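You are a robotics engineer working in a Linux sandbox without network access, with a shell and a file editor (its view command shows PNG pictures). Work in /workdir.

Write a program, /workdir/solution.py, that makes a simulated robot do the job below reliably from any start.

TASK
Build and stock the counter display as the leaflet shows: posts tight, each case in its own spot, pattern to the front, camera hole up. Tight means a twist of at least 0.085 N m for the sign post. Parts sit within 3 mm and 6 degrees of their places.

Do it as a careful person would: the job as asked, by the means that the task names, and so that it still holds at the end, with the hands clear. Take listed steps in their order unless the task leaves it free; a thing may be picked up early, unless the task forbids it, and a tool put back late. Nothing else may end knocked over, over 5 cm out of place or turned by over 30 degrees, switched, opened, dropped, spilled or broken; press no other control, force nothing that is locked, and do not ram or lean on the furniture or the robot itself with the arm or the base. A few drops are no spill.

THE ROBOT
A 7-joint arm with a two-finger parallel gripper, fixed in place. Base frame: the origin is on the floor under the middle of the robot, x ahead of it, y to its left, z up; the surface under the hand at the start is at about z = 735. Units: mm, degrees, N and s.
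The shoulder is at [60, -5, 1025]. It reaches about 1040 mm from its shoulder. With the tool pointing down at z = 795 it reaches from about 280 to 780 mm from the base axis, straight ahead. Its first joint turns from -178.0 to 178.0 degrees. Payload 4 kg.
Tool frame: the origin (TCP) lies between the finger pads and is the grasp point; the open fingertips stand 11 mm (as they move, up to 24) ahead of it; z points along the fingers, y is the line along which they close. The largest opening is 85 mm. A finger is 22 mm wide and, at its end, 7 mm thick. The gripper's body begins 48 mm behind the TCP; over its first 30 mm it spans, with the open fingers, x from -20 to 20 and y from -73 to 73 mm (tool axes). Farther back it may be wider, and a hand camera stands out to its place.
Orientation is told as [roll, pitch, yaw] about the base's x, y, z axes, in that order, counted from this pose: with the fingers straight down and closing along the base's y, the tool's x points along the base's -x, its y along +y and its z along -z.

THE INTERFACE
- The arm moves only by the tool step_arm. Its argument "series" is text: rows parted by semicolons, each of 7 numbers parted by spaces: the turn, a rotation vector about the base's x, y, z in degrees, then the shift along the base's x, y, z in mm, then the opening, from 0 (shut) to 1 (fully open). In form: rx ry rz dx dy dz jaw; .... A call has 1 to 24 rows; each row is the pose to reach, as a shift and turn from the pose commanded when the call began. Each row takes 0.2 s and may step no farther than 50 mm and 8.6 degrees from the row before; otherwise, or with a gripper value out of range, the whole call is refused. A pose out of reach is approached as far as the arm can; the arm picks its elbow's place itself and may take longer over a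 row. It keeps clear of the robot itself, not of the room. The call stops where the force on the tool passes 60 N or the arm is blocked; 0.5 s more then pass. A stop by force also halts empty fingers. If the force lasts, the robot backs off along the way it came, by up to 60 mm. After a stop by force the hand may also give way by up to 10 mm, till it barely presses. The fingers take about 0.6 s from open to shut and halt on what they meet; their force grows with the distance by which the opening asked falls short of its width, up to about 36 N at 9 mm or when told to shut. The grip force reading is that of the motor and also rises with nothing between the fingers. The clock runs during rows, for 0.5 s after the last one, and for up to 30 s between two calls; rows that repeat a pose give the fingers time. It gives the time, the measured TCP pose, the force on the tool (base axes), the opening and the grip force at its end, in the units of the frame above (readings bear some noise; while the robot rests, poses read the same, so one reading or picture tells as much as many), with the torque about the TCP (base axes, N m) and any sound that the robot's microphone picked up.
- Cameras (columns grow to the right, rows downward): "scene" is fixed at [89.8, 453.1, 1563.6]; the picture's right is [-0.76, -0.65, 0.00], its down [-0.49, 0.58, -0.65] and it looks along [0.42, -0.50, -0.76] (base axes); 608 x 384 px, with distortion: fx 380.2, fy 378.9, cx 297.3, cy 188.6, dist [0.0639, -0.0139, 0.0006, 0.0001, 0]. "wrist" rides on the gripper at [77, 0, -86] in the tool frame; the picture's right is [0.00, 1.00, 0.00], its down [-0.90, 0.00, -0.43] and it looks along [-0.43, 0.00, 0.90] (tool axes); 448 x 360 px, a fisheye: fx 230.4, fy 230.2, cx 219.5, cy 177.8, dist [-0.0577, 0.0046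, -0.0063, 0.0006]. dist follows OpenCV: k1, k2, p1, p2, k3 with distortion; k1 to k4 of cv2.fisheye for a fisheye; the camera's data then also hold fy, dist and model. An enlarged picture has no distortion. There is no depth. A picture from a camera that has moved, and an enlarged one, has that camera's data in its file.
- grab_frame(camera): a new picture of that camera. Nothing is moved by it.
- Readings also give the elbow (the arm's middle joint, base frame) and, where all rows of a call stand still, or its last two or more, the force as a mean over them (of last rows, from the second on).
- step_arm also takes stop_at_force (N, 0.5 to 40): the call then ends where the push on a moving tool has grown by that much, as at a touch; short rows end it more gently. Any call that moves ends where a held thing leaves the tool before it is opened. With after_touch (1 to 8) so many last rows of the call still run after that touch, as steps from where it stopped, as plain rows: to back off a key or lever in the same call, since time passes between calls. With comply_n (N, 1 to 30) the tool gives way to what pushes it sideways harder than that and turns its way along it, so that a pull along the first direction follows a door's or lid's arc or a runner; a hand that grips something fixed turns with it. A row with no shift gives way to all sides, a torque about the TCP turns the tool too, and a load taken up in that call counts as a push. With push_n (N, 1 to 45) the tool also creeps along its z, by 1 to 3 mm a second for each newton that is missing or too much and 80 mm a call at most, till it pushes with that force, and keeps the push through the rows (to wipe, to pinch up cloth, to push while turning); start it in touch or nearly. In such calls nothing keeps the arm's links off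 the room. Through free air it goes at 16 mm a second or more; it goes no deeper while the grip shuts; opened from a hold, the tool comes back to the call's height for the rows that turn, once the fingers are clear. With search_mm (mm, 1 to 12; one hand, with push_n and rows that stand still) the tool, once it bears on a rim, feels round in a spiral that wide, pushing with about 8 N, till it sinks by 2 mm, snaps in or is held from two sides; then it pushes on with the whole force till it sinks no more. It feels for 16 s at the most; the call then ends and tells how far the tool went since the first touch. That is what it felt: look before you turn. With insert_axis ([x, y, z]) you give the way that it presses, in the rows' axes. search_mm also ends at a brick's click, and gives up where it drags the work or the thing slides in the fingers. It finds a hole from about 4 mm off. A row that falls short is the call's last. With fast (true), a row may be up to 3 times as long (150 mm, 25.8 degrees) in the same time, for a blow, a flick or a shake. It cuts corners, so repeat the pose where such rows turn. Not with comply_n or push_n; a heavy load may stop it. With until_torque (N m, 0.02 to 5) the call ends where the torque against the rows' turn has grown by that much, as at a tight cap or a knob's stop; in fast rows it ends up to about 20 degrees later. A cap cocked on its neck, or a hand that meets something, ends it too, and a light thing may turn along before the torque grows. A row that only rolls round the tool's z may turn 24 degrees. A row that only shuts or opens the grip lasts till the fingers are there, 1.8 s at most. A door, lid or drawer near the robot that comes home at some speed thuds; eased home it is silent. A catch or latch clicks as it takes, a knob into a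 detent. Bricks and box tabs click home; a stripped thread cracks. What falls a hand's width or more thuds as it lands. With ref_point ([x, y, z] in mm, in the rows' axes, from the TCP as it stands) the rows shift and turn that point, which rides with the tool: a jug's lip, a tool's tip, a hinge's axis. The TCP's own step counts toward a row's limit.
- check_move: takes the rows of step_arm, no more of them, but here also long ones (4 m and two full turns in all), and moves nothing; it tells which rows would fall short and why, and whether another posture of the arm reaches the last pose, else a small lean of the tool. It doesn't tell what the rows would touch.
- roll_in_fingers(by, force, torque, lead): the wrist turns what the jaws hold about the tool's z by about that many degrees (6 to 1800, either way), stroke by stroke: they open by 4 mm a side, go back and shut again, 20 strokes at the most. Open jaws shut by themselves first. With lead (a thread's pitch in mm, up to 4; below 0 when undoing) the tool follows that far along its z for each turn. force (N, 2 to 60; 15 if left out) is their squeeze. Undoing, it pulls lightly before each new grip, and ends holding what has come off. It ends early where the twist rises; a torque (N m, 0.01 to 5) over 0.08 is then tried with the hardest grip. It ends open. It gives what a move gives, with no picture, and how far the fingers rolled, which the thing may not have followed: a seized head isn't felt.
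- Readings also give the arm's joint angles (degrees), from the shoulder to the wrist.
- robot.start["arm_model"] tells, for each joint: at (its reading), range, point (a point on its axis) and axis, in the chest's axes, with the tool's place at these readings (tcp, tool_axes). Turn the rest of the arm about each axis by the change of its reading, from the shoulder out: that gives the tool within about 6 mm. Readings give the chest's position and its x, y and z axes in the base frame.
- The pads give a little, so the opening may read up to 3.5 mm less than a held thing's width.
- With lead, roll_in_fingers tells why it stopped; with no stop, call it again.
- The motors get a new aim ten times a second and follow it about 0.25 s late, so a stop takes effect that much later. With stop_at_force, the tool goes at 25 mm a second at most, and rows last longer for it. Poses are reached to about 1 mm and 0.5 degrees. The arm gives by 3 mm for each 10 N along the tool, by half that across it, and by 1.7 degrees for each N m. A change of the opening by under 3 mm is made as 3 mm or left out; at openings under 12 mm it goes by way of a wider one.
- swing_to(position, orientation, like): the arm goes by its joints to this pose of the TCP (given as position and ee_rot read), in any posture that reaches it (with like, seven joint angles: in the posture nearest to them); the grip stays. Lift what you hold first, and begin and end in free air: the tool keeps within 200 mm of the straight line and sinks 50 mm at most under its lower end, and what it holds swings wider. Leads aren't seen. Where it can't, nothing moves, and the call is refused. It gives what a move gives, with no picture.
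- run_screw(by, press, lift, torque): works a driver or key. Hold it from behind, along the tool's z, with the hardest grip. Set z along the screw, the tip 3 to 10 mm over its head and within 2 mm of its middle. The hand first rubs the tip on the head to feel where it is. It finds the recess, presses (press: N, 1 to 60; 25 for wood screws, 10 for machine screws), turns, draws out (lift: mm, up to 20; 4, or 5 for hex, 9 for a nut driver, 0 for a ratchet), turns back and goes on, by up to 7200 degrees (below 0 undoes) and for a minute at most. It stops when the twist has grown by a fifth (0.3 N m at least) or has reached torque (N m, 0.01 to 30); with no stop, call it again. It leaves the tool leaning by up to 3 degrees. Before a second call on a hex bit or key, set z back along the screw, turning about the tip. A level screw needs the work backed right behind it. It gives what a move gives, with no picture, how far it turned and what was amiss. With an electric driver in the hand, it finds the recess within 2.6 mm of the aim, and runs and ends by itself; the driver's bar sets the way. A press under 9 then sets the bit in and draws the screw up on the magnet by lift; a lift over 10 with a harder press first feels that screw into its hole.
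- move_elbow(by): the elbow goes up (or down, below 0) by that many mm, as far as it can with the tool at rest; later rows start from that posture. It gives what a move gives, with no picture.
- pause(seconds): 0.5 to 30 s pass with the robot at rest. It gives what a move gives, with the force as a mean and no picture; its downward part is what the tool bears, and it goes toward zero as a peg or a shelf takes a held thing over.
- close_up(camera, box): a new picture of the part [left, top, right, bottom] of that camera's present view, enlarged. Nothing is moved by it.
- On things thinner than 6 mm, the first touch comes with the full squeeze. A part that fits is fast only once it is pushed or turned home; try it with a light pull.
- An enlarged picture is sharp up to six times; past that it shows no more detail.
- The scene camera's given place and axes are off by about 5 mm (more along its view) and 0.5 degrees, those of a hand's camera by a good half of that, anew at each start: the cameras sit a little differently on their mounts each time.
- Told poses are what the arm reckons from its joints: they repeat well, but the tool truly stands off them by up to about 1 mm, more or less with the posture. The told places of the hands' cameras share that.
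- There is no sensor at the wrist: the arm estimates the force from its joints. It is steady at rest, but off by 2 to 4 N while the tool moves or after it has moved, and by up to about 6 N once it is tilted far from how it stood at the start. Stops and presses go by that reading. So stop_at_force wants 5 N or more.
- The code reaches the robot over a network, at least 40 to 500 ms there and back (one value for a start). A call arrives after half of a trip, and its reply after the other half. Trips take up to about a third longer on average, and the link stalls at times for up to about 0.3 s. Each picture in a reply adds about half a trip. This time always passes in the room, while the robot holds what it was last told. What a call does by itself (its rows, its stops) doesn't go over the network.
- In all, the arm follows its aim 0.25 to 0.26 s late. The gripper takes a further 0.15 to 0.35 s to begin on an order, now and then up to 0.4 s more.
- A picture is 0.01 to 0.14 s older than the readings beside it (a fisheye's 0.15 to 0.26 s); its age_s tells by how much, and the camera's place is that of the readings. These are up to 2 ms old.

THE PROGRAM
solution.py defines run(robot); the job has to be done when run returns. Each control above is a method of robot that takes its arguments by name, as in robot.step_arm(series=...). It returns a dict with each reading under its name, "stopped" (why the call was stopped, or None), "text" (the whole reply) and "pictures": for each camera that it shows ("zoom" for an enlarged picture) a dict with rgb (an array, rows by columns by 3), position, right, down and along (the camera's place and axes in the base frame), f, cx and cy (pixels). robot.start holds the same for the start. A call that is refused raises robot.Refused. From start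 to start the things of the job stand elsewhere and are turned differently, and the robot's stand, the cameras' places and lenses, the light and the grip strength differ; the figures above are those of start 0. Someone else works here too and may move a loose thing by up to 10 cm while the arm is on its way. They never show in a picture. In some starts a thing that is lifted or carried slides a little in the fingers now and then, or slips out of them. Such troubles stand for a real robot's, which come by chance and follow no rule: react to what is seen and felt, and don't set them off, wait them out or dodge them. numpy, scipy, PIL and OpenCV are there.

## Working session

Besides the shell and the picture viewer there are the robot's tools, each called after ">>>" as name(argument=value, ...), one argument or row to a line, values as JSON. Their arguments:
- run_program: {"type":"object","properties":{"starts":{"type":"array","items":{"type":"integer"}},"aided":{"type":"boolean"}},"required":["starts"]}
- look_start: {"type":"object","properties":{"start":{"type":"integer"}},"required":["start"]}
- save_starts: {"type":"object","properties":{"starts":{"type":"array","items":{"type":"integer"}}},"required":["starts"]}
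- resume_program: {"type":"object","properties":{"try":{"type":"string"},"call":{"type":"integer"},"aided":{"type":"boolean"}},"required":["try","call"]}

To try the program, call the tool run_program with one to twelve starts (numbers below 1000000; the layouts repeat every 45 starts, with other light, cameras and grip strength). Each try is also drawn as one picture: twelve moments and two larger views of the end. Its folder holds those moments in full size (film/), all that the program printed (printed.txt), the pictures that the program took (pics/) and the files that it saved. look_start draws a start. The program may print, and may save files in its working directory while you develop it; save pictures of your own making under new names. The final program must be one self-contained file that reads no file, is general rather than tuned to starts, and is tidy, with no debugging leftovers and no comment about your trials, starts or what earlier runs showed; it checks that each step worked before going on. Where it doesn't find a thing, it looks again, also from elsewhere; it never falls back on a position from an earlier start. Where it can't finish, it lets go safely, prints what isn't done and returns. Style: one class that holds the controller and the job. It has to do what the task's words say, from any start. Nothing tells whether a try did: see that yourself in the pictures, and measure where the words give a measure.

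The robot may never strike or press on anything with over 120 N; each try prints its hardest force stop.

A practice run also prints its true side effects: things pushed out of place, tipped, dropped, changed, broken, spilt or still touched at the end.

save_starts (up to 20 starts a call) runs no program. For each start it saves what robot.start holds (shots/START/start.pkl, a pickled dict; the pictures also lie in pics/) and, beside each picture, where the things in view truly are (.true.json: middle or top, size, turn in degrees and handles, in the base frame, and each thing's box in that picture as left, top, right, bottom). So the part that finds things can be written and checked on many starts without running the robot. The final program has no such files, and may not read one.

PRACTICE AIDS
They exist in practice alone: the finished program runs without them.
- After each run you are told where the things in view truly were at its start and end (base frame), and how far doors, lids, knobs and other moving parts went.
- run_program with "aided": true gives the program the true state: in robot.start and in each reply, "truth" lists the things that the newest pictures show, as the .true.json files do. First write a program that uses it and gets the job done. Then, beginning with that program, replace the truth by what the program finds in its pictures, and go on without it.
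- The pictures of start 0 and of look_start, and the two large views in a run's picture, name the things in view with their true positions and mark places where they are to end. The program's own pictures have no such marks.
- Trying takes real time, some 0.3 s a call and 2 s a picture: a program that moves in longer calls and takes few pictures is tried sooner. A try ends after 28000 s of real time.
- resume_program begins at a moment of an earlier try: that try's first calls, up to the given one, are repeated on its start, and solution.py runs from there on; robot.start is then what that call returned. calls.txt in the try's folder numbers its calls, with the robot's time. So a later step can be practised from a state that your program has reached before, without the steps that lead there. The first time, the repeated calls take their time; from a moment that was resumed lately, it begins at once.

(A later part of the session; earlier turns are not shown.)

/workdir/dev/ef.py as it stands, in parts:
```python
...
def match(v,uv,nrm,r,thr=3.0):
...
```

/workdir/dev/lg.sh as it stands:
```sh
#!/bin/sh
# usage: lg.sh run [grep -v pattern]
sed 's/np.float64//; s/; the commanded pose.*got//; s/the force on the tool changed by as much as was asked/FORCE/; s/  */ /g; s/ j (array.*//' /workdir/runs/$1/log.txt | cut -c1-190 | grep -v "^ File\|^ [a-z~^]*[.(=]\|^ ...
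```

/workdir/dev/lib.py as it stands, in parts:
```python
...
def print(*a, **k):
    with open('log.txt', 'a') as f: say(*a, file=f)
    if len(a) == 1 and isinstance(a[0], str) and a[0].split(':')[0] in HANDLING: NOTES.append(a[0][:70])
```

View /workdir/tmp/a.png

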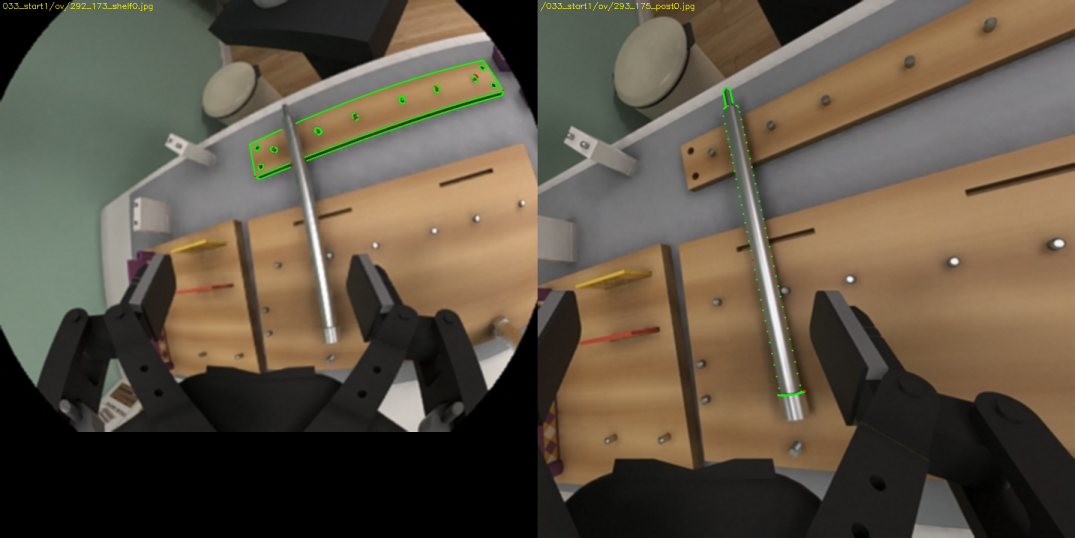

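```bash
cd /workdir/dev; ./lg.sh 033_start1 | awk '/=== step 8 holder track/,/\[760\]/' | grep -v "plinth 0\|plinth 1" | head -70
```

```text
(no output)
```

```bash
cd /workdir/dev; ./lg.sh 033_start10 | awk '/=== step 9 holder track/,/\[530\]/' | grep -v "plinth 0\|plinth 1" | head -80
```

```text
(no output)
```

```bash
cd /workdir/dev; ./lg.sh 033_start1 | awk '/\[629\]/{f=1} /\[740\]/{f=0} f' | grep -v "plinth 0\|plinth 1" | head -60
```

```text
 [629] step_arm stopped: stopped in row 5: the held thing left the tool; the commanded pose is now the measured one [295.2, 419.7, 805.1] [-1.2, 0.8, -0.1]
holder: the part slipped out
=== step 8 holder purple track_down
 [637] fit#302 holder 0.93 d=[ 0.03 0.03 -0.96 3.48 0.17 0.09] -> [310.69 433.39 770.41 40.04 103.43 101.96]
 [637] fit#303 holder 0.93 d=[-0.03 -0.03 -0.92 -3.31 -0.16 0.06] -> [310.71 433.42 770.37 -86.13 33.32 -32.98]
 [637] fit#304 holder 0.74 d=[-0.02 0.13 0.05 -0.23 0.02 0.07] -> [328.82 453.23 770.92 87.71 -34.21 -32.58]
 [637] fit#305 holder 0.74 d=[ 0.01 -0.14 0. -0.01 -0.01 0.04] -> [ 328.86 453.26 770.98 -40.99 -105.17 100.46]
 [637] fit#306 holder 0.93 d=[-0.03 -0. -1. -3.7 -0.16 0.08] -> [310.69 433.41 770.38 -86.27 33.4 -32.92]
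 [637] fit#307 holder 0.93 d=[ 0. 0.03 -0.96 3.47 0.17 0.04] -> [310.73 433.42 770.37 39.91 103.19 102.13]
 [637] fit#308 holder 0.77 d=[-0.01 -0.12 0.19 0.79 -0.02 0.12] -> [ 328.77 453.17 770.84 -40.83 -104.6 100.97]
 [637] fit#309 holder 0.74 d=[-0.01 0.12 0.14 -0.6 0.02 0.08] -> [328.79 453.21 770.88 87.58 -34.15 -32.6 ]
 [637] fit#310 holder 0.93 d=[ 0.03 0.05 -0.86 3.06 0.18 0.09] -> [310.72 433.4 770.39 39.95 103.28 102.05]
 [637] fit#311 holder 0.93 d=[-0.03 -0.05 -0.86 -3.05 -0.17 0.08] -> [310.72 433.41 770.38 -86.15 33.32 -33. ]
 [637] fit#312 holder 0.75 d=[-0.02 0.16 -0.07 0.3 0.02 -0. ] -> [328.87 453.27 770.98 87.96 -34.29 -32.55]
 [637] fit#313 holder 0.77 d=[ 0. -0.15 0.1 0.42 -0.03 0.11] -> [ 328.77 453.14 770.8 -40.83 -104.46 101.09]
 NOTE found [-99. -17. 12.] up [-0. 1. -0.01]
=== step 7 holder purple check
 [640] fit#315 holder 0.96 d=[-2.19 -1.06 0.17 0. -0. 0.13] -> [477.76 316.53 828.22 0. -0. -47.83]
 inspected holder [-0.51 -1.15 0.27 0. -0. -0.32] on plinth [98.4 27.76 70.27 0. -0. 0.02]
=== step 6 holder purple check
 [643] fit#317 holder 0.99 d=[ 1.71 -0.21 0.15 0. 0. -0.11] -> [411.08 390.85 828.26 0. 0. -47.73]
 inspected holder [ 1.23 -0.49 0.33 0. 0. -0.27] on plinth [-0.26 27.82 70.33 0. 0. 0.07]
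=== step 5 holder purple check
 [646] fit#319 holder 0.97 d=[-0.32 -1.1 0.16 0. -0. -0.1 ] -> [343.73 464.64 828.49 -0. -0.01 -47.65]
 inspected holder [ 1.43 -0.54 0.44 0. 0. -0.23] on plinth [-100.45 27.17 70.44 0. 0. 0.11]
=== step 0 post None check
 [649] fit#321 post 0.91 d=[ 0.56 -1.69 0.01 0.01 0.01 0.01] -> [385.81 481.66 757.73 0.02 0. -47.77]
 inspected post [-0. 0. 0. -0. 0. 0.] on plinth [-85. 71. -0. -0. 0. 0.]
=== step 8 holder purple install
 [654] fit#322 holder 0.97 d=[ 0.51 0.38 0.12 -0.13 0.25 0.41] -> [ 90.06 424.37 740.07 -0.35 -0. 125.66]
 [654] fit#323 holder 0.98 d=[ 0.02 0.37 -1.16 0.94 1.02 -0.28] -> [116.68 464.51 738.75 -0.75 1.6 134.62]
 [655] fit#324 holder 0.89 d=[-0.1 -0.74 0.53 0.16 -0.02 0.01] -> [ 90.61 424.78 740.6 0.11 0.16 125.66]
 take holder purple hold [-33.11 -0. 32.16 0. -0. 180. ] cost 173.3 parks tool [109.97 397.91 772.76 0. -0. -54.34]
 NOTE cost 173 parks
 sank, left -0.3 F [-1.1, 0.0, -0.4]
 taken width 24.0 force [-0.7, 0.8, -1.9] [68.7, 33.6, -20.0, 112.6, 18.7, 37.0, 24.9]
 sank, left 1.0 F [-0.3, -0.3, 2.0]
 let go at [ 0.95 -139.84 -17.05 -0.3 -0.1 -0.12] F [-0.3, -0.3, 2.0]
 [679] fit#325 holder 0.94 d=[ 0.63 0.97 -0.09 0.72 -0.1 0.1 ] -> [289.46 278.05 740.57 0.31 -0.37 -47.8 ]
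 [680] fit#326 holder 0.94 d=[-0.43 -0.72 0.05 0.08 -0.22 0.47] -> [288.44 277.83 740.61 -0.01 -0.25 -47.33]
 take holder purple hold [ 0. 0. 32.16 0. -0. 180. ] cost 165.1 parks tool [288.34 277.88 772.78 0. -0. 132.67]
 NOTE cost 165 parks
 sank, left 0.1 F [-0.5, 0.2, 0.3]
 taken width 24.0 force [-0.7, 1.0, -3.0] [68.6, 29.2, 24.9, 122.0, -22.7, 32.9, -74.7]
 [695] step_arm stopped: stopped in row 17: FORCE [287.4, 278.6, 773.1] [0.2, -0.1, 1.6]
 sank, left 1.0 F [0.2, -0.1, 1.6]
 let go at [ -0.04 -139.92 -17.09 0.2 -0. -0.03] F [0.2, -0.1, 1.6]
 [703] fit#327 holder 0.94 d=[ 0.74 0.1 -0.11 0.45 -0.77 0.06] -> [288.18 278.07 740.51 0.29 -1. -47.74]
 [704] fit#328 holder 0.94 d=[-0.35 0.02 0.44 0.07 -0.13 0.04] -> [287.5 278.4 740.94 0.02 -0.15 -47.7 ]
 take holder purple hold [ -0. 0. 32.16 0. -0. -180. ] cost 165.1 parks tool [287.44 278.42 773.11 0. -0. 132.3 ]
 NOTE cost 165 parks
 sank, left 0.1 F [-0.1, -0.2, 0.5]
 taken width 24.0 force [-0.8, 0.8, -0.8] [69.2, 29.3, 24.9, 121.6, -21.6, 33.6, -76.5]
 sank, left 1.6 F [-1.6, 0.2, 4.3]
 let go at [ -0.01 -139.76 -16.56 0.1 0.1 -0.03] F [-1.6, 0.2, 4.3]
 [729] fit#329 holder 0.94 d=[ 0.98 0.36 -1.03 0.02 -0.38 -0.34] -> [288.66 278.16 740.12 -0. -0.32 -48.14]
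 [730] fit#330 holder 0.97 d=[-0.31 -0.45 0.78 0.07 -0.05 0.5 ] -> [287.99 278.14 740.89 0.04 -0.07 -47.63]
 take holder purple hold [ 0. 0. 32.16 0. -0. -180. ] cost 165.1 parks tool [287.95 278.14 773.06 0. -0. 132.37]
 NOTE cost 165 parks
 sank, left -0.4 F [-0.3, 0.3, 0.4]
```

```bash
cd /workdir/dev; ./lg.sh 033_start10 | awk '/\[367\]/{f=1} f' | grep -v "plinth 0\|plinth 1" | head -75
```

```text
 [367] step_arm stopped: stopped in row 12: the held thing left the tool; the commanded pose is now the measured one [219.4, 424.1, 816.7] [1.7, 0.1, -0.1]
holder: the part slipped out
=== step 9 holder purple track_down
 [376] fit#223 holder 0.83 d=[-0.13 -0.43 -0.36 2.1 -0.06 -0.29] -> [229.66 434.7 752.51 46.3 97.4 96.63]
 [376] fit#224 holder 0.82 d=[ 0.13 0.42 -0.35 -2.09 0.07 -0.31] -> [229.67 434.7 752.52 -83.92 39.88 -39.59]
 [376] fit#225 holder 0.71 d=[ 0.14 -0.37 0.37 -2.33 -0.09 0.35] -> [249.82 451.09 752.32 82.85 -39.46 -39.84]
 [376] fit#226 holder 0.72 d=[-0.14 0.37 0.38 2.35 0.09 0.37] -> [249.82 451.09 752.32 -45.85 -96.25 97.49]
 [376] fit#227 holder 0.83 d=[-0.12 -0.35 -0.38 2.1 -0.04 -0.28] -> [229.67 434.7 752.5 46.29 97.4 96.63]
 [376] fit#228 holder 0.82 d=[ 0.12 0.34 -0.37 -2.09 0.05 -0.28] -> [229.67 434.7 752.5 -83.92 39.88 -39.59]
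 [376] fit#229 holder 0.72 d=[ 0.12 -0.29 0.39 -2.32 -0.07 0.34] -> [249.83 451.09 752.3 82.85 -39.47 -39.83]
 [376] fit#230 holder 0.72 d=[-0.13 0.3 0.39 2.32 0.07 0.34] -> [249.83 451.09 752.3 -45.87 -96.27 97.47]
 [376] fit#231 holder 0.82 d=[-0.12 -0.36 -0.36 2.03 -0.06 -0.28] -> [229.68 434.7 752.51 46.26 97.36 96.64]
 [376] fit#232 holder 0.82 d=[ 0.12 0.37 -0.36 -2.06 0.06 -0.27] -> [229.67 434.7 752.51 -83.92 39.88 -39.59]
 [376] fit#233 holder 0.72 d=[ 0.12 -0.32 0.38 -2.29 -0.08 0.32] -> [249.82 451.1 752.3 82.85 -39.46 -39.84]
 [376] fit#234 holder 0.72 d=[-0.13 0.31 0.38 2.31 0.09 0.34] -> [249.82 451.09 752.31 -45.87 -96.25 97.49]
 NOTE found [-240. -106. -6.] up [-0. 1. -0.01]
=== step 8 holder purple check
 [379] fit#236 holder 0.96 d=[ 1.04 -0.06 -0.04 0. 0. 0.01] -> [381.83 389.08 758.56 0. -0. -44.99]
 inspected holder [ 0.9 -0.84 0. 0. 0. 0.03] on plinth [-99.5 -30.84 0. 0. 0. 0.03]
=== step 7 holder purple check
 [382] fit#238 holder 0.89 d=[ 1.63 -0.04 0.06 0. 0. -0.11] -> [564.42 288.34 828.37 0. -0. -44.97]
 inspected holder [ 0.38 -0.76 0.29 0. 0. 0.21] on plinth [101.24 26.57 70.29 0. 0. 0.07]
=== step 6 holder purple check
 [385] fit#240 holder 0.92 d=[ 1.38 -0.23 0.12 0. 0. -0.09] -> [494.06 359.28 828.37 0. -0. -44.82]
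 inspected holder [ 0.52 -0.55 0.37 0. 0. 0.34] on plinth [ 0.98 27.03 70.37 0. 0. 0.21]
=== step 5 holder purple check
 [388] fit#242 holder 0.94 d=[ 0.33 -1.63 0.16 0. -0. -0.11] -> [422.48 429.65 828.44 -0. -0.01 -44.95]
 inspected holder [ 0.6 -1.26 0.24 0. -0. 0.18] on plinth [-99.34 26.54 70.24 0. -0. 0.04]
=== step 1 post None check
 [391] fit#244 post 0.92 d=[ 0.71 -1.63 0.01 0.01 0.01 0. ] -> [584.02 329.82 757.88 0.01 0. -44.99]
 inspected post [-0. 0. 0. 0. -0. -0.] on plinth [85. 71. 0. 0. -0. -0.]
=== step 0 post None check
 [394] fit#246 post 0.84 d=[ 1.55 -0.92 0. 0. 0.01 -0. ] -> [463.88 450.02 757.9 0.01 0. -44.89]
 inspected post [ 0. -0. 0. 0. -0. 0.] on plinth [-85. 71. 0. 0. -0. 0.]
=== step 9 holder purple install
 [399] fit#247 holder 0.42 d=[ 3.68 7.58 7.68 -4.88 4.31 -1.77] -> [176.2 386.17 748.18 -7.41 -3.63 133.04]
 [399] fit#248 holder 0.64 d=[-0.42 -0.42 0.57 0.21 2.19 -0.35] -> [240.42 441.22 741.57 -2.38 1.39 129.63]
 [399] fit#249 holder 0.94 d=[ 4.1 0.97 -0.87 0.41 -0.29 4.96] -> [190.41 359.42 740.13 0.56 0.29 130.9 ]
 [399] fit#250 holder 0.73 d=[-15.06 1.75 -2.47 0.95 0.04 -0.85] -> [238.71 442.21 738.53 0.46 1.1 129.15]
 [399] fit#251 holder 0.57 d=[12.96 0.74 4.14 -0.32 0.35 -0.58] -> [242.68 439.04 745.14 -0.56 -0.18 129.42]
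 [399] fit#252 holder 0.56 d=[-0.05 12.89 0.64 0.18 -1.18 4.36] -> [174.08 379.52 741.64 1.42 -0.47 130.29]
 [400] fit#253 holder 0.73 d=[0.01 0.03 0.01 0.07 0.01 0. ] -> [250.17 451.2 751.7 -45.84 -96.44 97.54]
 [400] fit#254 holder 0.73 d=[-0.01 -0.03 0.01 -0.07 -0.01 0. ] -> [250.17 451.2 751.7 82.95 -39.42 -39.67]
 [400] fit#255 holder 0.86 d=[-0. 0.02 -0. -0.04 0. 0. ] -> [230.05 434.75 751.97 -84.1 39.76 -39.54]
 [400] fit#256 holder 0.87 d=[ 0. -0.02 0. 0. 0. 0. ] -> [230.05 434.75 751.97 46.13 97.56 96.6 ]
 [400] fit#257 holder 0.74 d=[-0.01 -0.02 0. -0.03 -0. -0. ] -> [250.17 451.2 751.7 82.95 -39.43 -39.67]
 [400] fit#258 holder 0.73 d=[ 0.01 0.02 0. 0.03 0. -0. ] -> [250.17 451.2 751.7 -45.84 -96.44 97.54]
 [400] fit#259 holder 0.87 d=[ 0.01 -0.01 0.01 -0.04 0. 0.01] -> [230.05 434.75 751.97 46.13 97.56 96.6 ]
 [400] fit#260 holder 0.86 d=[-0. 0.01 0.01 0.01 -0. 0.01] -> [230.05 434.75 751.96 -84.08 39.76 -39.54]
 [400] fit#261 holder 0.86 d=[ 0. -0. 0.02 -0.08 0.01 0.01] -> [230.05 434.75 751.97 46.13 97.56 96.6 ]
 [400] fit#262 holder 0.86 d=[-0. 0.01 0.01 0.03 -0.01 0.01] -> [230.05 434.75 751.97 -84.1 39.77 -39.53]
 [400] fit#263 holder 0.73 d=[-0. -0.01 -0. 0. 0. -0. ] -> [250.17 451.2 751.7 82.94 -39.42 -39.67]
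 [400] fit#264 holder 0.73 d=[ 0. 0.01 -0. -0. -0. -0. ] -> [250.17 451.2 751.7 -45.84 -96.44 97.54]
 [400] fit#265 holder 0.87 d=[ 0. -0. 0. -0. 0. 0.] -> [230.05 434.75 751.97 46.13 97.56 96.6 ]
 take holder purple hold [ -17.02 14.52 12.99 -63.52 -63.76 -134.89] cost 232.5 parks tool [250.97 429.9 766.4 34.58 28.8 -50.94]
 NOTE cost 232 parks
 sank, left -0.3 F [4.4, -3.3, -0.8]
 taken width 26.0 force [5.4, -1.8, -2.5] [29.7, 46.8, -12.0, 111.3, -60.9, 42.9, 144.7]
 [421] step_arm stopped: stopped in row 17: FORCE [384.8, 232.1, 807.3] [5.5, -2.0, -0.5]
 NOTE caught 4
 sank, left 3.6 F [5.5, -2.0, -0.5]
 let go at [ -0.17 -127.09 32.7 69.35 69.19 -69.57] F [5.5, -2.0, -0.5]
 [430] fit#266 holder 0.89 d=[-0.02 0.06 0.15 -0.23 0.2 -0.06] -> [366.5 232.35 788.51 -35.76 84.82 35.34]
 [430] fit#267 holder 0.89 d=[ 0.02 -0.06 0.15 0.23 -0.2 -0.06] -> [ 366.5 232.36 788.51 -100.61 -42.42 -100.6 ]
 [430] fit#268 holder 0.90 d=[-0.01 0.01 -0.03 -0.02 0.05 0.02] -> [384.73 250.73 788.47 35.24 -85. 35.5 ]
 [430] fit#269 holder 0.91 d=[ 0.01 -0. -0.02 0.01 -0.02 0. ] -> [ 384.72 250.72 788.48 100.77 41.8 -100.5 ]
 [430] fit#270 holder 0.89 d=[ 0.03 -0.05 0.13 0.25 -0.16 -0.04] -> [ 366.5 232.36 788.51 -100.61 -42.42 -100.6 ]
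 [430] fit#271 holder 0.89 d=[-0.03 0.05 0.13 -0.24 0.16 -0.04] -> [366.5 232.36 788.51 -35.76 84.82 35.34]
 [430] fit#272 holder 0.91 d=[ 0. 0.01 0.01 -0. 0.03 -0.02] -> [ 384.72 250.72 788.47 100.77 41.8 -100.5 ]
 [430] fit#273 holder 0.91 d=[ 0. -0.01 0.02 0.01 -0.02 -0.01] -> [384.72 250.72 788.47 35.26 -85. 35.5 ]
 [430] fit#274 holder 0.91 d=[ 0.05 0.05 0.11 0.26 0.16 -0.04] -> [ 384.73 250.77 788.45 100.75 41.77 -100.51]
 [430] fit#275 holder 0.91 d=[-0.04 -0.06 0.12 -0.26 -0.16 -0.04] -> [384.73 250.76 788.45 35.24 -84.99 35.51]
 [430] fit#276 holder 0.89 d=[-0.01 -0. 0.01 -0.01 -0. -0. ] -> [ 366.51 232.39 788.51 -100.62 -42.43 -100.59]
 [430] fit#277 holder 0.89 d=[ 0.01 0. 0.01 0.01 0. -0. ] -> [366.51 232.39 788.51 -35.77 84.83 35.33]
 [430] fit#278 holder 0.91 d=[-0.01 0.01 0.01 0.01 0.01 -0. ] -> [ 384.73 250.75 788.46 100.76 41.77 -100.52]
```

```bash
cd /workdir/runs/033_start1; sed -n '617,633p' moves.txt | cut -c1-200; cd /workdir/dev;  ./lg.sh 033_start1 | awk '/=== step 8 holder/{f=1} /\[629\]/{exit} f' | head -20; ./lg.sh 033_start10 | awk '/\[430\] fit#278/{f=1} f' | grep -v "plinth 0\|plinth 1\|\[430\]" | head -50
```

```text
617 close_up None None None None None None  1
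618 step_arm 1310.0 [188.7, 535.3, 853.0] [0.1, 0.0, 134.9] [-0.1, 1.0, -1.1] 36.4 [87.7, 43.7, 20.4, 80.5, -16.4, 58.7, -109.1] 0.000 0.000 0.000 0.000 0.000 0.000 0.435 2
619 step_arm 1311.9 [187.3, 535.1, 823.0] [0.1, 0.0, 134.9] [0.0, 0.9, -0.1] 36.4 [88.2, 46.2, 20.9, 82.2, -18.4, 55.0, -107.7] 0.071 -0.071 -0.108 -1.249 -0.060 -30.000 0.435 6
620 step_arm 1313.4 [187.5, 535.8, 811.5] [0.1, 0.0, 134.9] [0.2, 1.2, 0.3] 36.4 [88.0, 47.2, 20.6, 82.6, -18.7, 53.7, -107.5] 0.071 -0.071 -0.108 0.151 0.140 -11.649 0.435 4
621 step_arm 1315.7 [187.7, 535.2, 803.0] [0.1, 0.0, 134.9] [-0.2, 1.8, 0.6] 36.4 [87.9, 47.9, 20.3, 83.0, -19.0, 52.6, -107.2] 0.000 0.000 0.000 -0.049 -0.560 -8.149 0.435 8
622 step_arm 1318.3 [187.6, 534.6, 777.7] [0.1, 0.0, 134.9] [-0.7, 0.9, 0.7] 36.4 [87.5, 50.1, 19.6, 83.9, -19.8, 49.5, -106.6] 0.000 0.000 0.000 -0.249 0.040 -25.649 0.435 10
623 step_arm 1320.0 [187.6, 534.7, 778.0] [0.1, 0.0, 134.9] [-0.8, 0.7, 1.1] 24.0 [87.5, 50.0, 19.6, 83.9, -19.8, 49.5, -106.6] 0.000 0.000 0.000 0.000 0.000 0.000 0.141 2
624 step_arm 1324.1 [187.4, 535.0, 821.6] [0.1, 0.0, 134.9] [-0.1, 0.7, -1.7] 24.0 [88.1, 46.3, 20.7, 82.3, -18.3, 54.8, -107.8] -0.000 0.000 0.000 0.000 0.000 44.000 0.141 17
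625 step_arm 1326.3 [168.2, 456.9, 845.9] [-6.2, 0.1, 133.4] [-0.6, 1.3, -0.6] 24.0 [95.5, 33.5, 24.3, 104.6, -15.2, 40.0, -110.8] 4.116 -4.434 -1.359 -18.498 -77.832 25.000 0.141 7
626 step_arm 1329.0 [295.3, 420.0, 833.1] [-12.2, 0.0, 132.2] [-0.5, 0.7, -0.6] 24.0 [78.6, 33.0, 21.7, 109.9, -16.5, 28.2, -95.3] 4.015 -4.187 -1.215 126.226 -37.261 -13.835 0.141 10
627 close_up None None None None None None  1
628 grab_frame None None None None None None  1
629 step_arm 1331.2 [295.2, 419.7, 805.1] [-12.1, 0.0, 132.2] [-1.2, 0.8, -0.1] 11.5 [77.0, 36.1, 19.5, 111.1, -18.2, 23.9, -94.0] -0.105 0.164 -0.130 0.435 0.477 -27.076 0.141 6
630 step_arm 1332.7 [295.1, 419.7, 805.1] [-12.1, 0.0, 132.2] [-1.2, 0.7, 0.1] 18.4 [77.0, 36.1, 19.5, 111.1, -18.2, 23.9, -94.0] 0.000 0.000 0.000 0.000 0.000 0.000 0.218 2
631 step_arm 1335.4 [295.2, 419.5, 827.3] [-12.2, 0.0, 132.2] [-1.3, 1.1, -0.5] 18.4 [78.3, 33.7, 21.4, 110.2, -16.9, 27.4, -94.9] 0.000 0.000 -0.000 0.000 0.000 22.000 0.218 10
632 step_arm 1337.7 [295.0, 419.3, 872.0] [-12.2, 0.0, 132.2] [-0.6, 0.6, -0.8] 18.4 [80.8, 29.0, 24.6, 107.7, -14.0, 34.6, -97.2] -0.000 -0.000 0.000 0.000 0.000 45.000 0.218 8
633 step_arm 1339.6 [295.0, 419.3, 871.8] [-12.1, 0.0, 132.2] [-0.7, 0.7, -0.8] 85.2 [80.8, 29.0, 24.6, 107.7, -14.1, 34.6, -97.2] 0.000 0.000 0.000 0.000 0.000 0.000 1.000 2
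=== step 8 holder purple install
 [616] fit#296 holder 0.99 d=[-0.3 0.42 -0.21 0.25 -0.2 -0.42] -> [ 90.52 424.18 739.95 0.36 0.16 125.25]
 [616] fit#297 holder 0.96 d=[-0.07 0.13 -0.05 0.17 0.56 0.07] -> [117.08 464.53 739.91 -0.58 0.47 134.91]
 [616] fit#298 holder 0.99 d=[-0.13 -0.11 0.25 -0.26 0.48 -0.11] -> [188.57 535.17 740.35 -0.69 -0.07 134.69]
 [617] fit#299 holder 0.92 d=[ 0.59 0.5 -0.15 -0.28 0.07 0.1 ] -> [187.56 535.31 740.2 -0.22 -0.3 134.79]
 take holder purple hold [ 0. 0. 37.15 0. -0. 0. ] cost 46.5 tool [187.45 535.24 777.35 0. -0. 134.79]
 sank, left 0.3 F [-0.7, 0.9, 0.7]
 taken width 24.0 force [-0.1, 0.7, -1.7] [88.1, 46.3, 20.7, 82.3, -18.3, 54.8, -107.8]
 [627] fit#300 holder 1.00 d=[-0.05 0.51 -0.38 -0.01 0.01 -0.11] -> [300.43 425.38 796.41 -6.25 -14.05 131.7 ]
 [628] fit#301 plinth 0.78 d=[ 0.21 0.95 0.19 -0. -0. -0.01] -> [390.41 371.51 758.31 -0. 0. -47.83]
 lined up holder end [ -0. 0.43 2.89 0. -18.82 179.01] grip [-0.55 -0.5 37.42 -0.01 -0.01 -0.11] [78.6, 33.0, 21.7, 109.9, -16.5, 28.2, -95.3]
 take holder purple hold [ -36.12 12.08 27.76 0. -45.06 -180. ] cost 206.7 parks tool [373.65 222.6 824.59 51.86 -5.14 57.97]
 NOTE cost 206 parks
 sank, left 0.2 F [6.3, -1.4, -2.2]
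 taken width 23.9 force [8.7, -2.3, -2.9] [13.0, 36.5, 23.2, 136.6, -85.3, 66.1, -36.5]
 [447] step_arm stopped: stopped in row 13: FORCE [355.9, 278.0, 775.8] [-1.6, 3.5, 1.6]
 NOTE caught 8
 sank, left 8.4 F [-1.6, 3.5, 1.6]
 [452] step_arm stopped: stopped in row 12: FORCE [356.2, 277.2, 775.5] [-1.5, 4.2, 0.5]
 NOTE caught 8
 sank, left 8.1 F [-1.5, 4.2, 0.5]
 [455] step_arm stopped: stopped in row 13: FORCE [355.3, 276.6, 775.7] [-1.7, 1.2, 1.6]
 NOTE caught 8
 sank, left 8.3 F [-1.7, 1.2, 1.6]
 [460] step_arm stopped: stopped in row 13: FORCE [357.1, 278.4, 775.7] [-0.8, 1.4, 2.4]
 NOTE caught 8
 sank, left 8.3 F [-0.8, 1.4, 2.4]
 [467] step_arm stopped: stopped in row 14: FORCE [357.3, 277.3, 775.7] [-1.1, 2.6, 1.8]
 NOTE caught 8
 sank, left 8.3 F [-1.1, 2.6, 1.8]
 [470] step_arm stopped: stopped in row 13: FORCE [356.0, 278.5, 775.7] [-1.5, 1.4, 2.1]
 NOTE caught 8
 sank, left 8.3 F [-1.5, 1.4, 2.1]
 [473] step_arm stopped: stopped in row 14: FORCE [355.2, 276.3, 775.6] [-0.9, 2.9, 0.7]
 NOTE caught 8
 sank, left 8.2 F [-0.9, 2.9, 0.7]
 [476] step_arm stopped: stopped in row 14: FORCE [357.9, 279.3, 775.5] [-0.6, 1.7, 1.3]
 NOTE caught 8
 sank, left 8.1 F [-0.6, 1.7, 1.3]
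 [481] step_arm stopped: stopped in row 13: FORCE [358.5, 276.3, 775.7] [-2.4, 2.6, 1.4]
 NOTE caught 8
 sank, left 8.3 F [-2.4, 2.6, 1.4]
 [486] step_arm stopped: stopped in row 13: FORCE [354.4, 279.8, 775.6] [-1.2, 1.8, 0.5]
 NOTE caught 8
 sank, left 8.2 F [-1.2, 1.8, 0.5]
holder: the part could not be set down
=== step 9 holder purple install
 [493] fit#279 holder 0.24 d=[ 0.29 0.26 1.27 -0.55 0. 0.64] -> [452.68 321.76 794.59 -5.73 -14.29 133.7 ]
 lined up holder end [ 0. 0.43 2.88 -0. -18.82 179.01] grip [-39.08 10.63 28.97 -0.82 -47.04 179.54] [6.6, 53.8, -5.8, 86.8, -41.2, 67.1, 155.5]
 [496] fit#281 holder 0.59 d=[ 0.21 -0.31 -0.35 0.2 0. -0.26] -> [451.86 319.4 771.77 -5.63 -14.42 134.85]
 [500] step_arm stopped: stopped in row 5: FORCE [469.3, 279.5, 797.5] [4.7, -2.6, -0.4]
 NOTE caught 10
 sank, left 10.5 F [4.7, -2.6, -0.4]
 [503] fit#283 holder 0.64 d=[ 0.43 -0.13 -0.06 0.15 0.01 -0.16] -> [452.17 319.49 792.71 -6. -13.81 134.68]
 lined up holder end [ 0.01 0.43 2.88 -0.32 -18.81 179.01] grip [-39.22 10.28 28.23 -1.21 -47.03 178.96] [4.9, 55.1, -7.4, 86.1, -41.1, 67.7, 155.2]
 [506] fit#285 holder 0.56 d=[-0.14 -0.37 0.06 0.28 -0. -0.34] -> [451.95 319.64 771.9 -6.29 -14.93 135.04]
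 NOTE slid [-0.7 3.6 -9.7 -0.7 6.2 0.2]
 [510] step_arm stopped: stopped in row 7: FORCE [469.9, 281.9, 800.9] [4.9, -3.0, -2.1]
 NOTE caught 4
 sank, left 4.0 F [4.9, -3.0, -2.1]
 [513] fit#287 holder 0.70 d=[ 0.08 -0.1 -0.04 -0.13 0. 0.16] -> [453.61 319.73 794.61 -6.01 -13.62 134.43]
```

```bash
cd /workdir/dev; cat > t32.py <<'E'
import re,glob,os,numpy as np
for f in sorted(glob.glob('/workdir/runs/*/log.txt')):
    d=os.path.dirname(f); run=os.path.basename(d)
    if not os.path.exists(d+'/moves.txt'): continue
    L=open(f).read().split('\n')
    if any('NOTE DROP' in l for l in L): continue
    M={}
    for l in open(d+'/moves.txt'):
        a=l.split()
        if a[1]!='step_arm': continue
        b=re.findall(r'\[[^\]]*\]',l); rest=l.split(']')[3].split()
        M[int(a[0])]=(float(a[2]),np.array(eval(b[0])),float(rest[0]),float(a[-2]))
    step=None
    for i,l in enumerate(L):
        if l.startswith('=== step'): step=l.split()[2:4]
        m=re.match(r'\s*\[(\d+)\] step_arm stopped.*left the tool',l)
        if m:
            c=int(m.group(1)); ks=[k for k in sorted(M) if k<=c]
            j=len(ks)-1
            while j>0 and M[ks[j-1]][3]==M[c][3]: j-=1
            P=np.array([M[k][1] for k in ks[j:]]); path=np.linalg.norm(np.diff(P,axis=0),axis=1).sum()
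            print(run,step,c,'calls',len(P)-1,'t %.1f'%(M[c][0]-M[ks[j]][0]),'path %.0f'%path,'rise %.0f'%(P[-1,2]-P[0,2]),'w',M[c][2], re.search(r'row \d+',l).group(0))
E
python t32.py; grep -c . /dev/null; ls /workdir/runs | wc -l
```

```text
019_start0 ['0', 'post'] 43 calls 3 t 11.7 path 286 rise 26 w 1.0 row 13
025_start1 ['6', 'holder'] 219 calls 2 t 5.3 path 86 rise 86 w 11.5 row 4
026_start2 ['4', 'shelf'] 168 calls 1 t 2.6 path 28 rise 28 w 34.0 row 10
026_start2 ['4', 'shelf'] 218 calls 2 t 5.2 path 47 rise 42 w 34.4 row 6
028_start4 ['10', 'holder'] 385 calls 1 t 1.8 path 20 rise 20 w 12.4 row 7
028_start4 ['10', 'holder'] 409 calls 1 t 2.2 path 28 rise 28 w 11.5 row 9
032_start13 ['8', 'holder'] 1887 calls 2 t 5.1 path 35 rise 35 w 12.0 row 3
032_start13 ['2', 'riser'] 1968 calls 3 t 7.9 path 121 rise 51 w 34.9 row 4
032_start2 ['6', 'holder'] 249 calls 2 t 4.8 path 55 rise 55 w 11.6 row 4
032_start2 ['8', 'holder'] 360 calls 2 t 4.9 path 55 rise 55 w 12.0 row 4
032_start2 ['8', 'holder'] 399 calls 3 t 8.9 path 340 rise 36 w 14.0 row 13
032_start4 ['6', 'holder'] 251 calls 2 t 5.7 path 88 rise 73 w 11.5 row 9
033_start1 ['8', 'holder'] 629 calls 4 t 11.2 path 289 rise 27 w 11.5 row 5
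033_start1 ['19', 'card'] 2266 calls 48 t 108.1 path 593 rise 23 w 58.3 row 7
033_start10 ['9', 'holder'] 367 calls 1 t 3.0 path 38 rise 38 w 11.7 row 12
033_start13 ['9', 'holder'] 356 calls 2 t 7.1 path 138 rise 94 w 12.4 row 8
033_start14 ['18', 'card'] 1006 calls 1 t 2.2 path 27 rise 27 w 57.5 row 9
0
78
```

```bash
cd /workdir/runs/033_start14; sed -n '996,1008p' moves.txt | cut -c1-200; cd /workdir/dev;  ./lg.sh 033_start14 | awk '/=== step 18 card/{f=1} f' | grep -v "plinth 0\|plinth 1\|\[1016\]\|case\|check" | head -50; ls ../runs/033_start14/ov | grep card | head -20 | tr '\n' ' '
```

```text
996 move_elbow 1949.6 [577.5, 42.3, 863.1] [0.0, -21.7, 45.3] [1.9, 0.9, -0.5] 85.3 [13.1, 33.9, 26.9, 105.6, -52.0, 42.1, -87.2]  1
997 grab_frame None None None None None None  1
998 close_up None None None None None None  1
999 step_arm 1951.7 [577.2, 42.4, 862.9] [0.1, -21.7, 44.8] [2.2, 0.5, -0.2] 73.1 [13.3, 33.8, 27.0, 105.7, -52.1, 41.9, -87.6] 0.000 0.000 0.000 0.000 0.000 0.000 0.859 2
1000 step_arm 1953.9 [598.5, 60.8, 833.0] [0.1, -21.7, 44.8] [0.6, -1.4, -0.5] 73.1 [13.8, 38.7, 24.8, 103.2, -55.3, 39.3, -87.3] -0.149 0.099 -0.022 20.787 18.759 -30.000 0.859 8
1001 step_arm 1955.2 [597.3, 61.9, 826.7] [0.1, -21.7, 44.8] [1.8, -0.7, -0.1] 73.1 [13.4, 39.2, 24.1, 103.6, -56.2, 38.5, -86.3] -0.149 0.099 -0.022 -0.513 0.359 -6.449 0.859 3
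1002 step_arm 1957.4 [598.8, 60.8, 818.5] [0.1, -21.7, 44.8] [1.7, -0.5, 0.1] 73.1 [12.8, 40.1, 23.4, 103.7, -57.2, 37.6, -85.1] 0.000 0.000 0.000 0.687 -0.741 -8.149 0.859 8
1003 step_arm 1959.6 [598.0, 61.5, 818.9] [-0.1, -21.3, 44.9] [1.6, -0.5, 1.4] 73.1 [13.4, 40.1, 23.8, 103.6, -56.5, 37.7, -85.9] 0.000 0.000 0.000 -0.813 0.359 0.051 0.859 8
1004 step_arm 1962.0 [597.7, 60.9, 795.7] [-0.1, -21.3, 44.9] [2.0, -1.2, 0.3] 73.1 [11.7, 42.4, 21.4, 104.3, -59.6, 35.0, -82.3] 0.000 0.000 0.000 -0.029 -0.326 -22.349 0.859 9
1005 step_arm 1963.3 [598.0, 60.8, 796.1] [-0.2, -21.3, 44.9] [1.6, -0.9, -0.1] 59.8 [11.7, 42.3, 21.4, 104.3, -59.7, 35.0, -82.2] 0.000 0.000 0.000 0.000 0.000 0.000 0.682 2
1006 step_arm 1965.5 [597.7, 60.8, 823.0] [-0.2, -21.4, 44.9] [1.1, -0.3, -1.6] 57.5 [13.5, 39.5, 23.9, 103.7, -56.1, 37.8, -86.3] 0.000 0.000 -0.000 0.000 0.000 34.000 0.682 14
1007 step_arm 1966.9 [597.7, 61.0, 823.0] [-0.2, -21.4, 44.9] [1.2, -0.5, -1.3] 64.3 [13.5, 39.5, 23.9, 103.7, -56.1, 37.8, -86.4] 0.000 0.000 0.000 0.000 0.000 0.000 0.759 2
1008 step_arm 1969.5 [597.4, 61.2, 844.9] [-0.2, -21.4, 45.0] [1.2, -1.1, -1.5] 64.3 [14.8, 37.4, 25.9, 102.8, -53.2, 40.4, -89.6] 0.000 -0.000 0.000 0.000 0.000 22.000 0.759 10
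=== step 18 card yellow install
 [997] fit#416 tray 0.97 d=[ 1.09 0.52 -0.71 -0.01 0. -0.01] -> [694.44 79.58 754.61 -0. 0. -45.11]
 [998] fit#417 card 1.00 d=[-0.09 0.4 0.03 -0.47 0.05 -0.08] -> [602.71 65.95 744.65 -0.43 0.24 -45.18]
 take card yellow hold [ 0. -7.16 51.84 22. -0. 90. ] cost 5.4 tool [597.97 61.17 796.55 15.21 -15.23 44.8 ]
 sank, left -0.9 F [2.0, -1.2, 0.3]
 [1006] step_arm stopped: stopped in row 9: the held thing left the tool; the commanded pose is now the measured one [597.7, 60.8, 823.0] [1.1, -0.3, -1.6]
card: the part slipped out
=== step 18 card yellow track_down
 NOTE found [239. -71. -11.] up [ 0. -0.01 1. ]
 [1037] fit#446 sign 0.89 d=[-1.45 -2.62 0.27 -0. 0. -0.13] -> [529.66 334.76 992.63 -0. 0. -43.87]
 inspected sign [-0.96 -1.85 0.15 -0. 0. -0.17] on plinth [ 0.66 71.21 235.15 -0. 0. -0.17]
=== step 18 card yellow install
 [1043] fit#447 card 0.93 d=[-0.76 0.57 -0.09 0.27 -0.03 0.11] -> [602.25 65.23 745.94 -0.08 -0.4 134.84]
 take card yellow hold [ 0. -7.16 51.84 22. -0. 90. ] cost 5.3 tool [ 607.17 70.04 797.82 -15.25 15.42 -135.14]
 sank, left -0.3 F [-0.3, -1.3, 0.4]
 taken width 59.8 force [0.1, -1.3, -2.5] [9.6, 59.2, -9.4, 54.4, 18.2, 86.9, 24.8]
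 [1054] fit#448 card 0.98 d=[ 1.48 -0.02 6.76 -0.12 0.01 0.04] -> [379.9 287.5 770.17 0.09 0. -43.93]
 [1055] fit#450 slot 0.88 d=[-0.01 0.35 0. -0. 0. -0.03] -> [379.25 287.17 757.45 0. 0. -44.07]
 NOTE slid [ 0.1 1.2 -6.8 -0.1 0. 0. ]
 [1057] fit#451 card 1.00 d=[ 0.21 0.06 -0.14 -0.05 -0. -0.02] -> [379.36 287.29 777.82 0.1 0.04 -43.89]
 [1058] fit#453 slot 0.92 d=[-0.1 0.11 0. -0. -0. 0.07] -> [378.81 287.08 757.47 -0. -0. -44.09]
 lined up card end [0. 0. 1.5 0. 0. 0. ] grip [-0. -8.16 58.39 22.22 -0.18 89.98] [42.4, 24.3, 2.9, 131.2, -55.3, 4.1, -119.4]
 [1060] fit#454 card 0.99 d=[ 0.36 0.21 -0.76 -0.09 0. -0.02] -> [377.63 287.43 762.59 0.13 0.11 -43.84]
 [1061] fit#456 slot 0.84 d=[ 0.06 -0.22 -0. -0. -0. 0.02] -> [379.21 288.02 757.54 -0. 0. -44.23]
 [1064] step_arm stopped: stopped in row 6: FORCE [374.1, 282.2, 815.7] [1.3, -1.9, -0.2]
 NOTE caught 9
 sank, left 8.8 F [1.3, -1.9, -0.2]
 [1067] fit#457 card 1.00 d=[ 0.25 0.04 0.08 -0.11 -0.01 0.08] -> [379.37 287.52 777.52 0.01 -0.2 -44.35]
 [1068] fit#459 slot 0.88 d=[-0.01 -0.02 -0. -0. 0. -0.08] -> [378.92 286.84 757.38 -0. -0. -44.11]
 lined up card end [0. 0. 1.5 0. 0. 0. ] grip [ 0.2 -7.34 57.99 22.22 -0.39 90. ] [45.0, 24.4, 5.3, 131.2, -57.9, 4.3, -117.7]
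 [1070] fit#460 card 0.95 d=[ 0.1 -0.03 -0.41 0.03 0. -0.02] -> [378.87 286.98 761.74 -0.02 0.29 -44.35]
 [1071] fit#462 slot 1.00 d=[-0.1 -0.07 -0. -0. 0. -0.02] -> [379.07 287.66 757.45 -0. 0. -44.27]
 sank, left -0.4 F [0.6, -2.7, 0.4]
 let go at [-75.37 -67.77 -8.91 -0.12 -0.12 0.44] F [0.6, -2.7, 0.4]
 [1081] fit#464 card 1.00 d=[-0.73 0.53 0.09 -0.4 -0. 0.06] -> [378.51 287.44 747.62 -0.38 0.15 -44.02]
 inspected card [-0.73 0.53 0.09 -0.4 -0. 0.06] on plinth [-75.89 -67.33 -9.91 -0.4 0. 0.02]
=== step 19 card red install
 [1085] fit#465 tray 1.00 d=[-0.21 -0.54 -0.08 -0.01 0. 0.02] -> [693.92 79.34 754.53 -0.01 0.01 -45.09]
 [1086] fit#466 card 0.99 d=[-0.31 0.21 0.32 -1.03 0.04 -0.1 ] -> [637.31 101.02 744.85 -0.98 0.46 -45.19]
 take card red hold [-0. -5.59 51.49 17. -0. 90. ] cost 4.4 tool [634.04 97.71 796.44 11.27 -11.28 44.8 ]
 sank, left 0.6 F [0.5, -0.8, -0.2]
 taken width 59.8 force [1.5, -0.6, -2.1] [20.1, 43.7, 26.3, 90.7, -42.5, 44.5, -107.6]
 [1100] fit#467 card 0.99 d=[-0.73 0.01 0.03 0.05 -0.02 -0.15] -> [486.87 183.22 777.53 0.12 -0.16 -43.97]
 [1101] fit#469 slot 1.00 d=[-0.09 0.2 0. -0. 0. -0.07] -> [486.53 182.76 757.89 -0. 0.01 -44.11]
 lined up card end [0. 0. 1.5 0. 0. 0. ] grip [ 0.02 -5.64 51.88 16.83 0.06 89.86] [32.7, 30.5, 20.9, 118.4, -48.6, 25.6, -106.8]
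 [1103] fit#470 card 0.99 d=[-0.25 0.08 0.29 -0.09 -0.02 -0.14] -> [486.51 182.99 761.61 0.16 0.41 -44.17]
 [1104] fit#472 slot 0.96 d=[-0.08 0.15 0. -0. 0. -0.08] -> [486.72 183.34 757.75 -0. 0.01 -44.24]
 sank, left -0.1 F [3.3, 0.5, -0.2]
 let go at [ 75.01 -67.13 -8.61 0.29 -0.05 -0.02] F [3.3, 0.5, -0.2]
 [1114] fit#474 card 0.97 d=[-0.08 0.26 -0.05 2.41 0. 0.04] -> [486.67 183.13 747.73 2.29 -0.93 -44.15]
1016_418_card0.jpg 1016_418_card1.jpg 1016_419_card0.jpg 1016_419_card1.jpg 1016_420_card0.jpg 1016_420_card1.jpg 1016_421_card0.jpg 1016_421_card1.jpg 1016_422_card0.jpg 1016_422_card1.jpg 1016_423_card0.jpg 1016_423_card1.jpg 1016_424_card0.jpg 1016_424_card1.jpg 1016_425_card0.jpg 1016_425_card1.jpg 1016_426_card0.jpg 1016_426_card1.jpg 1016_427_card0.jpg 1016_427_card1.jpg 
```

```bash
cd /workdir/dev; cat > t33.py <<'E'
import re,glob,sys,collections
N=[(0, 0), (0, 0), (0, -0.9), (0, 0.9), (1.2, 0), (-1.2, 0), (0, -1.7), (0, 1.7), (2.5, 0), (-2.5, 0)]
kind=sys.argv[1]
T=collections.defaultdict(lambda:[0,0])
for f in sorted(sum([glob.glob('/workdir/runs/%s_*/log.txt'%a) for a in sys.argv[2:]],[])):
    cur=None; rows=[]
    for l in open(f):
        l=l.replace('np.float64','')
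        if l.startswith('=== step'):
            cur=l.split()[2:]; n=-1; held=False
        if cur and cur[1]==kind:
            if 'lined up' in l:
                v=[float(x) for x in re.search(r'end \[(.*?)\]',l).group(1).split()]; n+=1; held=True; cant=round(v[3]) if kind=='case' else 0
                g=[float(x) for x in re.search(r'grip \[(.*?)\]',l).group(1).split()]
            if 'sank' in l and held and n<10:
                left=float(l.split()[2]); ok=left<(6 if kind=='case' else 8.4 if kind=='post' else 3)
                T[(cur[0],cant,N[n],min(n,1))][0 if ok else 1]+=1
            if 'let go' in l: held=False
for k in sorted(T): print(k,T[k])
E
python t33.py case 028 029 033; ls ../runs | cut -c1-3 | uniq -c | tr '\n' ' '; cat src/main_win.py
```

```text
('12', 0, (0, -0.9), 1) [1, 0]
('12', 0, (0, 0), 0) [14, 5]
('12', 0, (0, 0), 1) [4, 1]
('13', 0, (0, -0.9), 1) [0, 1]
('13', 0, (0, 0), 0) [2, 1]
('13', 0, (0, 0), 1) [0, 1]
('13', 0, (0, 0.9), 1) [1, 0]
('13', 6, (-2.5, 0), 1) [1, 0]
('13', 6, (-1.2, 0), 1) [1, 1]
('13', 6, (0, -1.7), 1) [0, 1]
('13', 6, (0, -0.9), 1) [1, 6]
('13', 6, (0, 0), 0) [9, 8]
('13', 6, (0, 0), 1) [0, 8]
('13', 6, (0, 0.9), 1) [3, 2]
('13', 6, (0, 1.7), 1) [0, 1]
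('13', 6, (1.2, 0), 1) [0, 2]
('13', 6, (2.5, 0), 1) [0, 1]
('14', 0, (0, -0.9), 1) [0, 1]
('14', 0, (0, 0), 0) [12, 5]
('14', 0, (0, 0), 1) [4, 1]
('14', 0, (0, 0.9), 1) [1, 0]
('15', 0, (0, 0), 0) [14, 0]
('15', 2, (0, 0), 0) [1, 0]
('15', 6, (0, 0), 0) [1, 0]
('16', 6, (-2.5, 0), 1) [0, 1]
('16', 6, (-1.2, 0), 1) [0, 1]
('16', 6, (0, -1.7), 1) [0, 1]
('16', 6, (0, -0.9), 1) [0, 1]
('16', 6, (0, 0), 0) [15, 1]
('16', 6, (0, 0), 1) [1, 1]
('16', 6, (0, 0.9), 1) [0, 1]
('16', 6, (0, 1.7), 1) [0, 1]
('16', 6, (1.2, 0), 1) [0, 1]
('16', 6, (2.5, 0), 1) [0, 1]
('17', 0, (0, 0), 0) [14, 0]
      1 002       1 003       1 004       1 005       1 006       1 007       3 008       5 009       3 010       1 011       1 012       1 013       1 014       1 015       1 016       1 017       1 018       1 019       1 020       1 021       1 022       2 023       1 024       4 025       4 026       2 027       4 028       8 029       4 030       4 031       8 032       8 033 def run(robot):
    b = Dev(Counted(robot)); b.draw = False
    b.start_up(); b.survey(b.complete); b.draw = True
    h, c = b.steps[9], b.steps[16]
    if not b.install(h): return
    b.fetch(c)
    for alpha, cant in ((4, 0), (0, 0), (4, 5), (0, 5)):
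        out = []
        for y in (0, 0.4, -0.4, 0.8, -0.8, 1.2, -1.2, 1.6, -1.6, 2.2, -2.2):
            side = np.sign(inv(b.grip)[0, 3])
            centre = pose((30.7 * side, 0, 12))
            lean = centre @ pose(turn=(0, alpha * side, 0)) @ inv(centre)
            enter = pose((0, 0, 18 + 0.1 * cant)) @ pose(turn=(cant, 0, 0)) @ lean
            for k in range(2):
                b.travel(raised(b.seat(c) @ enter @ inv(b.grip), 5))
                try: b.look_at_hand(c)
                except RuntimeError as e: say('trouble', e, out); return
                if out: break
            seat, hold = b.seat(c) @ pose((0, y, 0)), inv(b.grip)
            b.trim(raised(seat @ enter @ hold, 2.5))
            at = six(inv(b.seat(c)) @ b.tool @ b.grip @ inv(enter))
            left = b.sink(raised(seat @ enter @ hold, -8), 1.0, 5)
            if abs(y) in (0.8, 1.6): b.close_up_of(h.part)
            b.move(raised(seat @ enter @ hold, 4), 2.0)
            g = coordinates(inv(b.grip), 0)
            out.append('%.1f:%.1f(r%.1f y%.1f h%.1f)' % (y, 8 - left, g[3], (g[5] + 90) % 180 - 90, six(inv(b.plinth.pose @ h.seat) @ h.part.pose)[1]))
        say('alpha', alpha, 'cant', cant, 'side', side, *out)
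```

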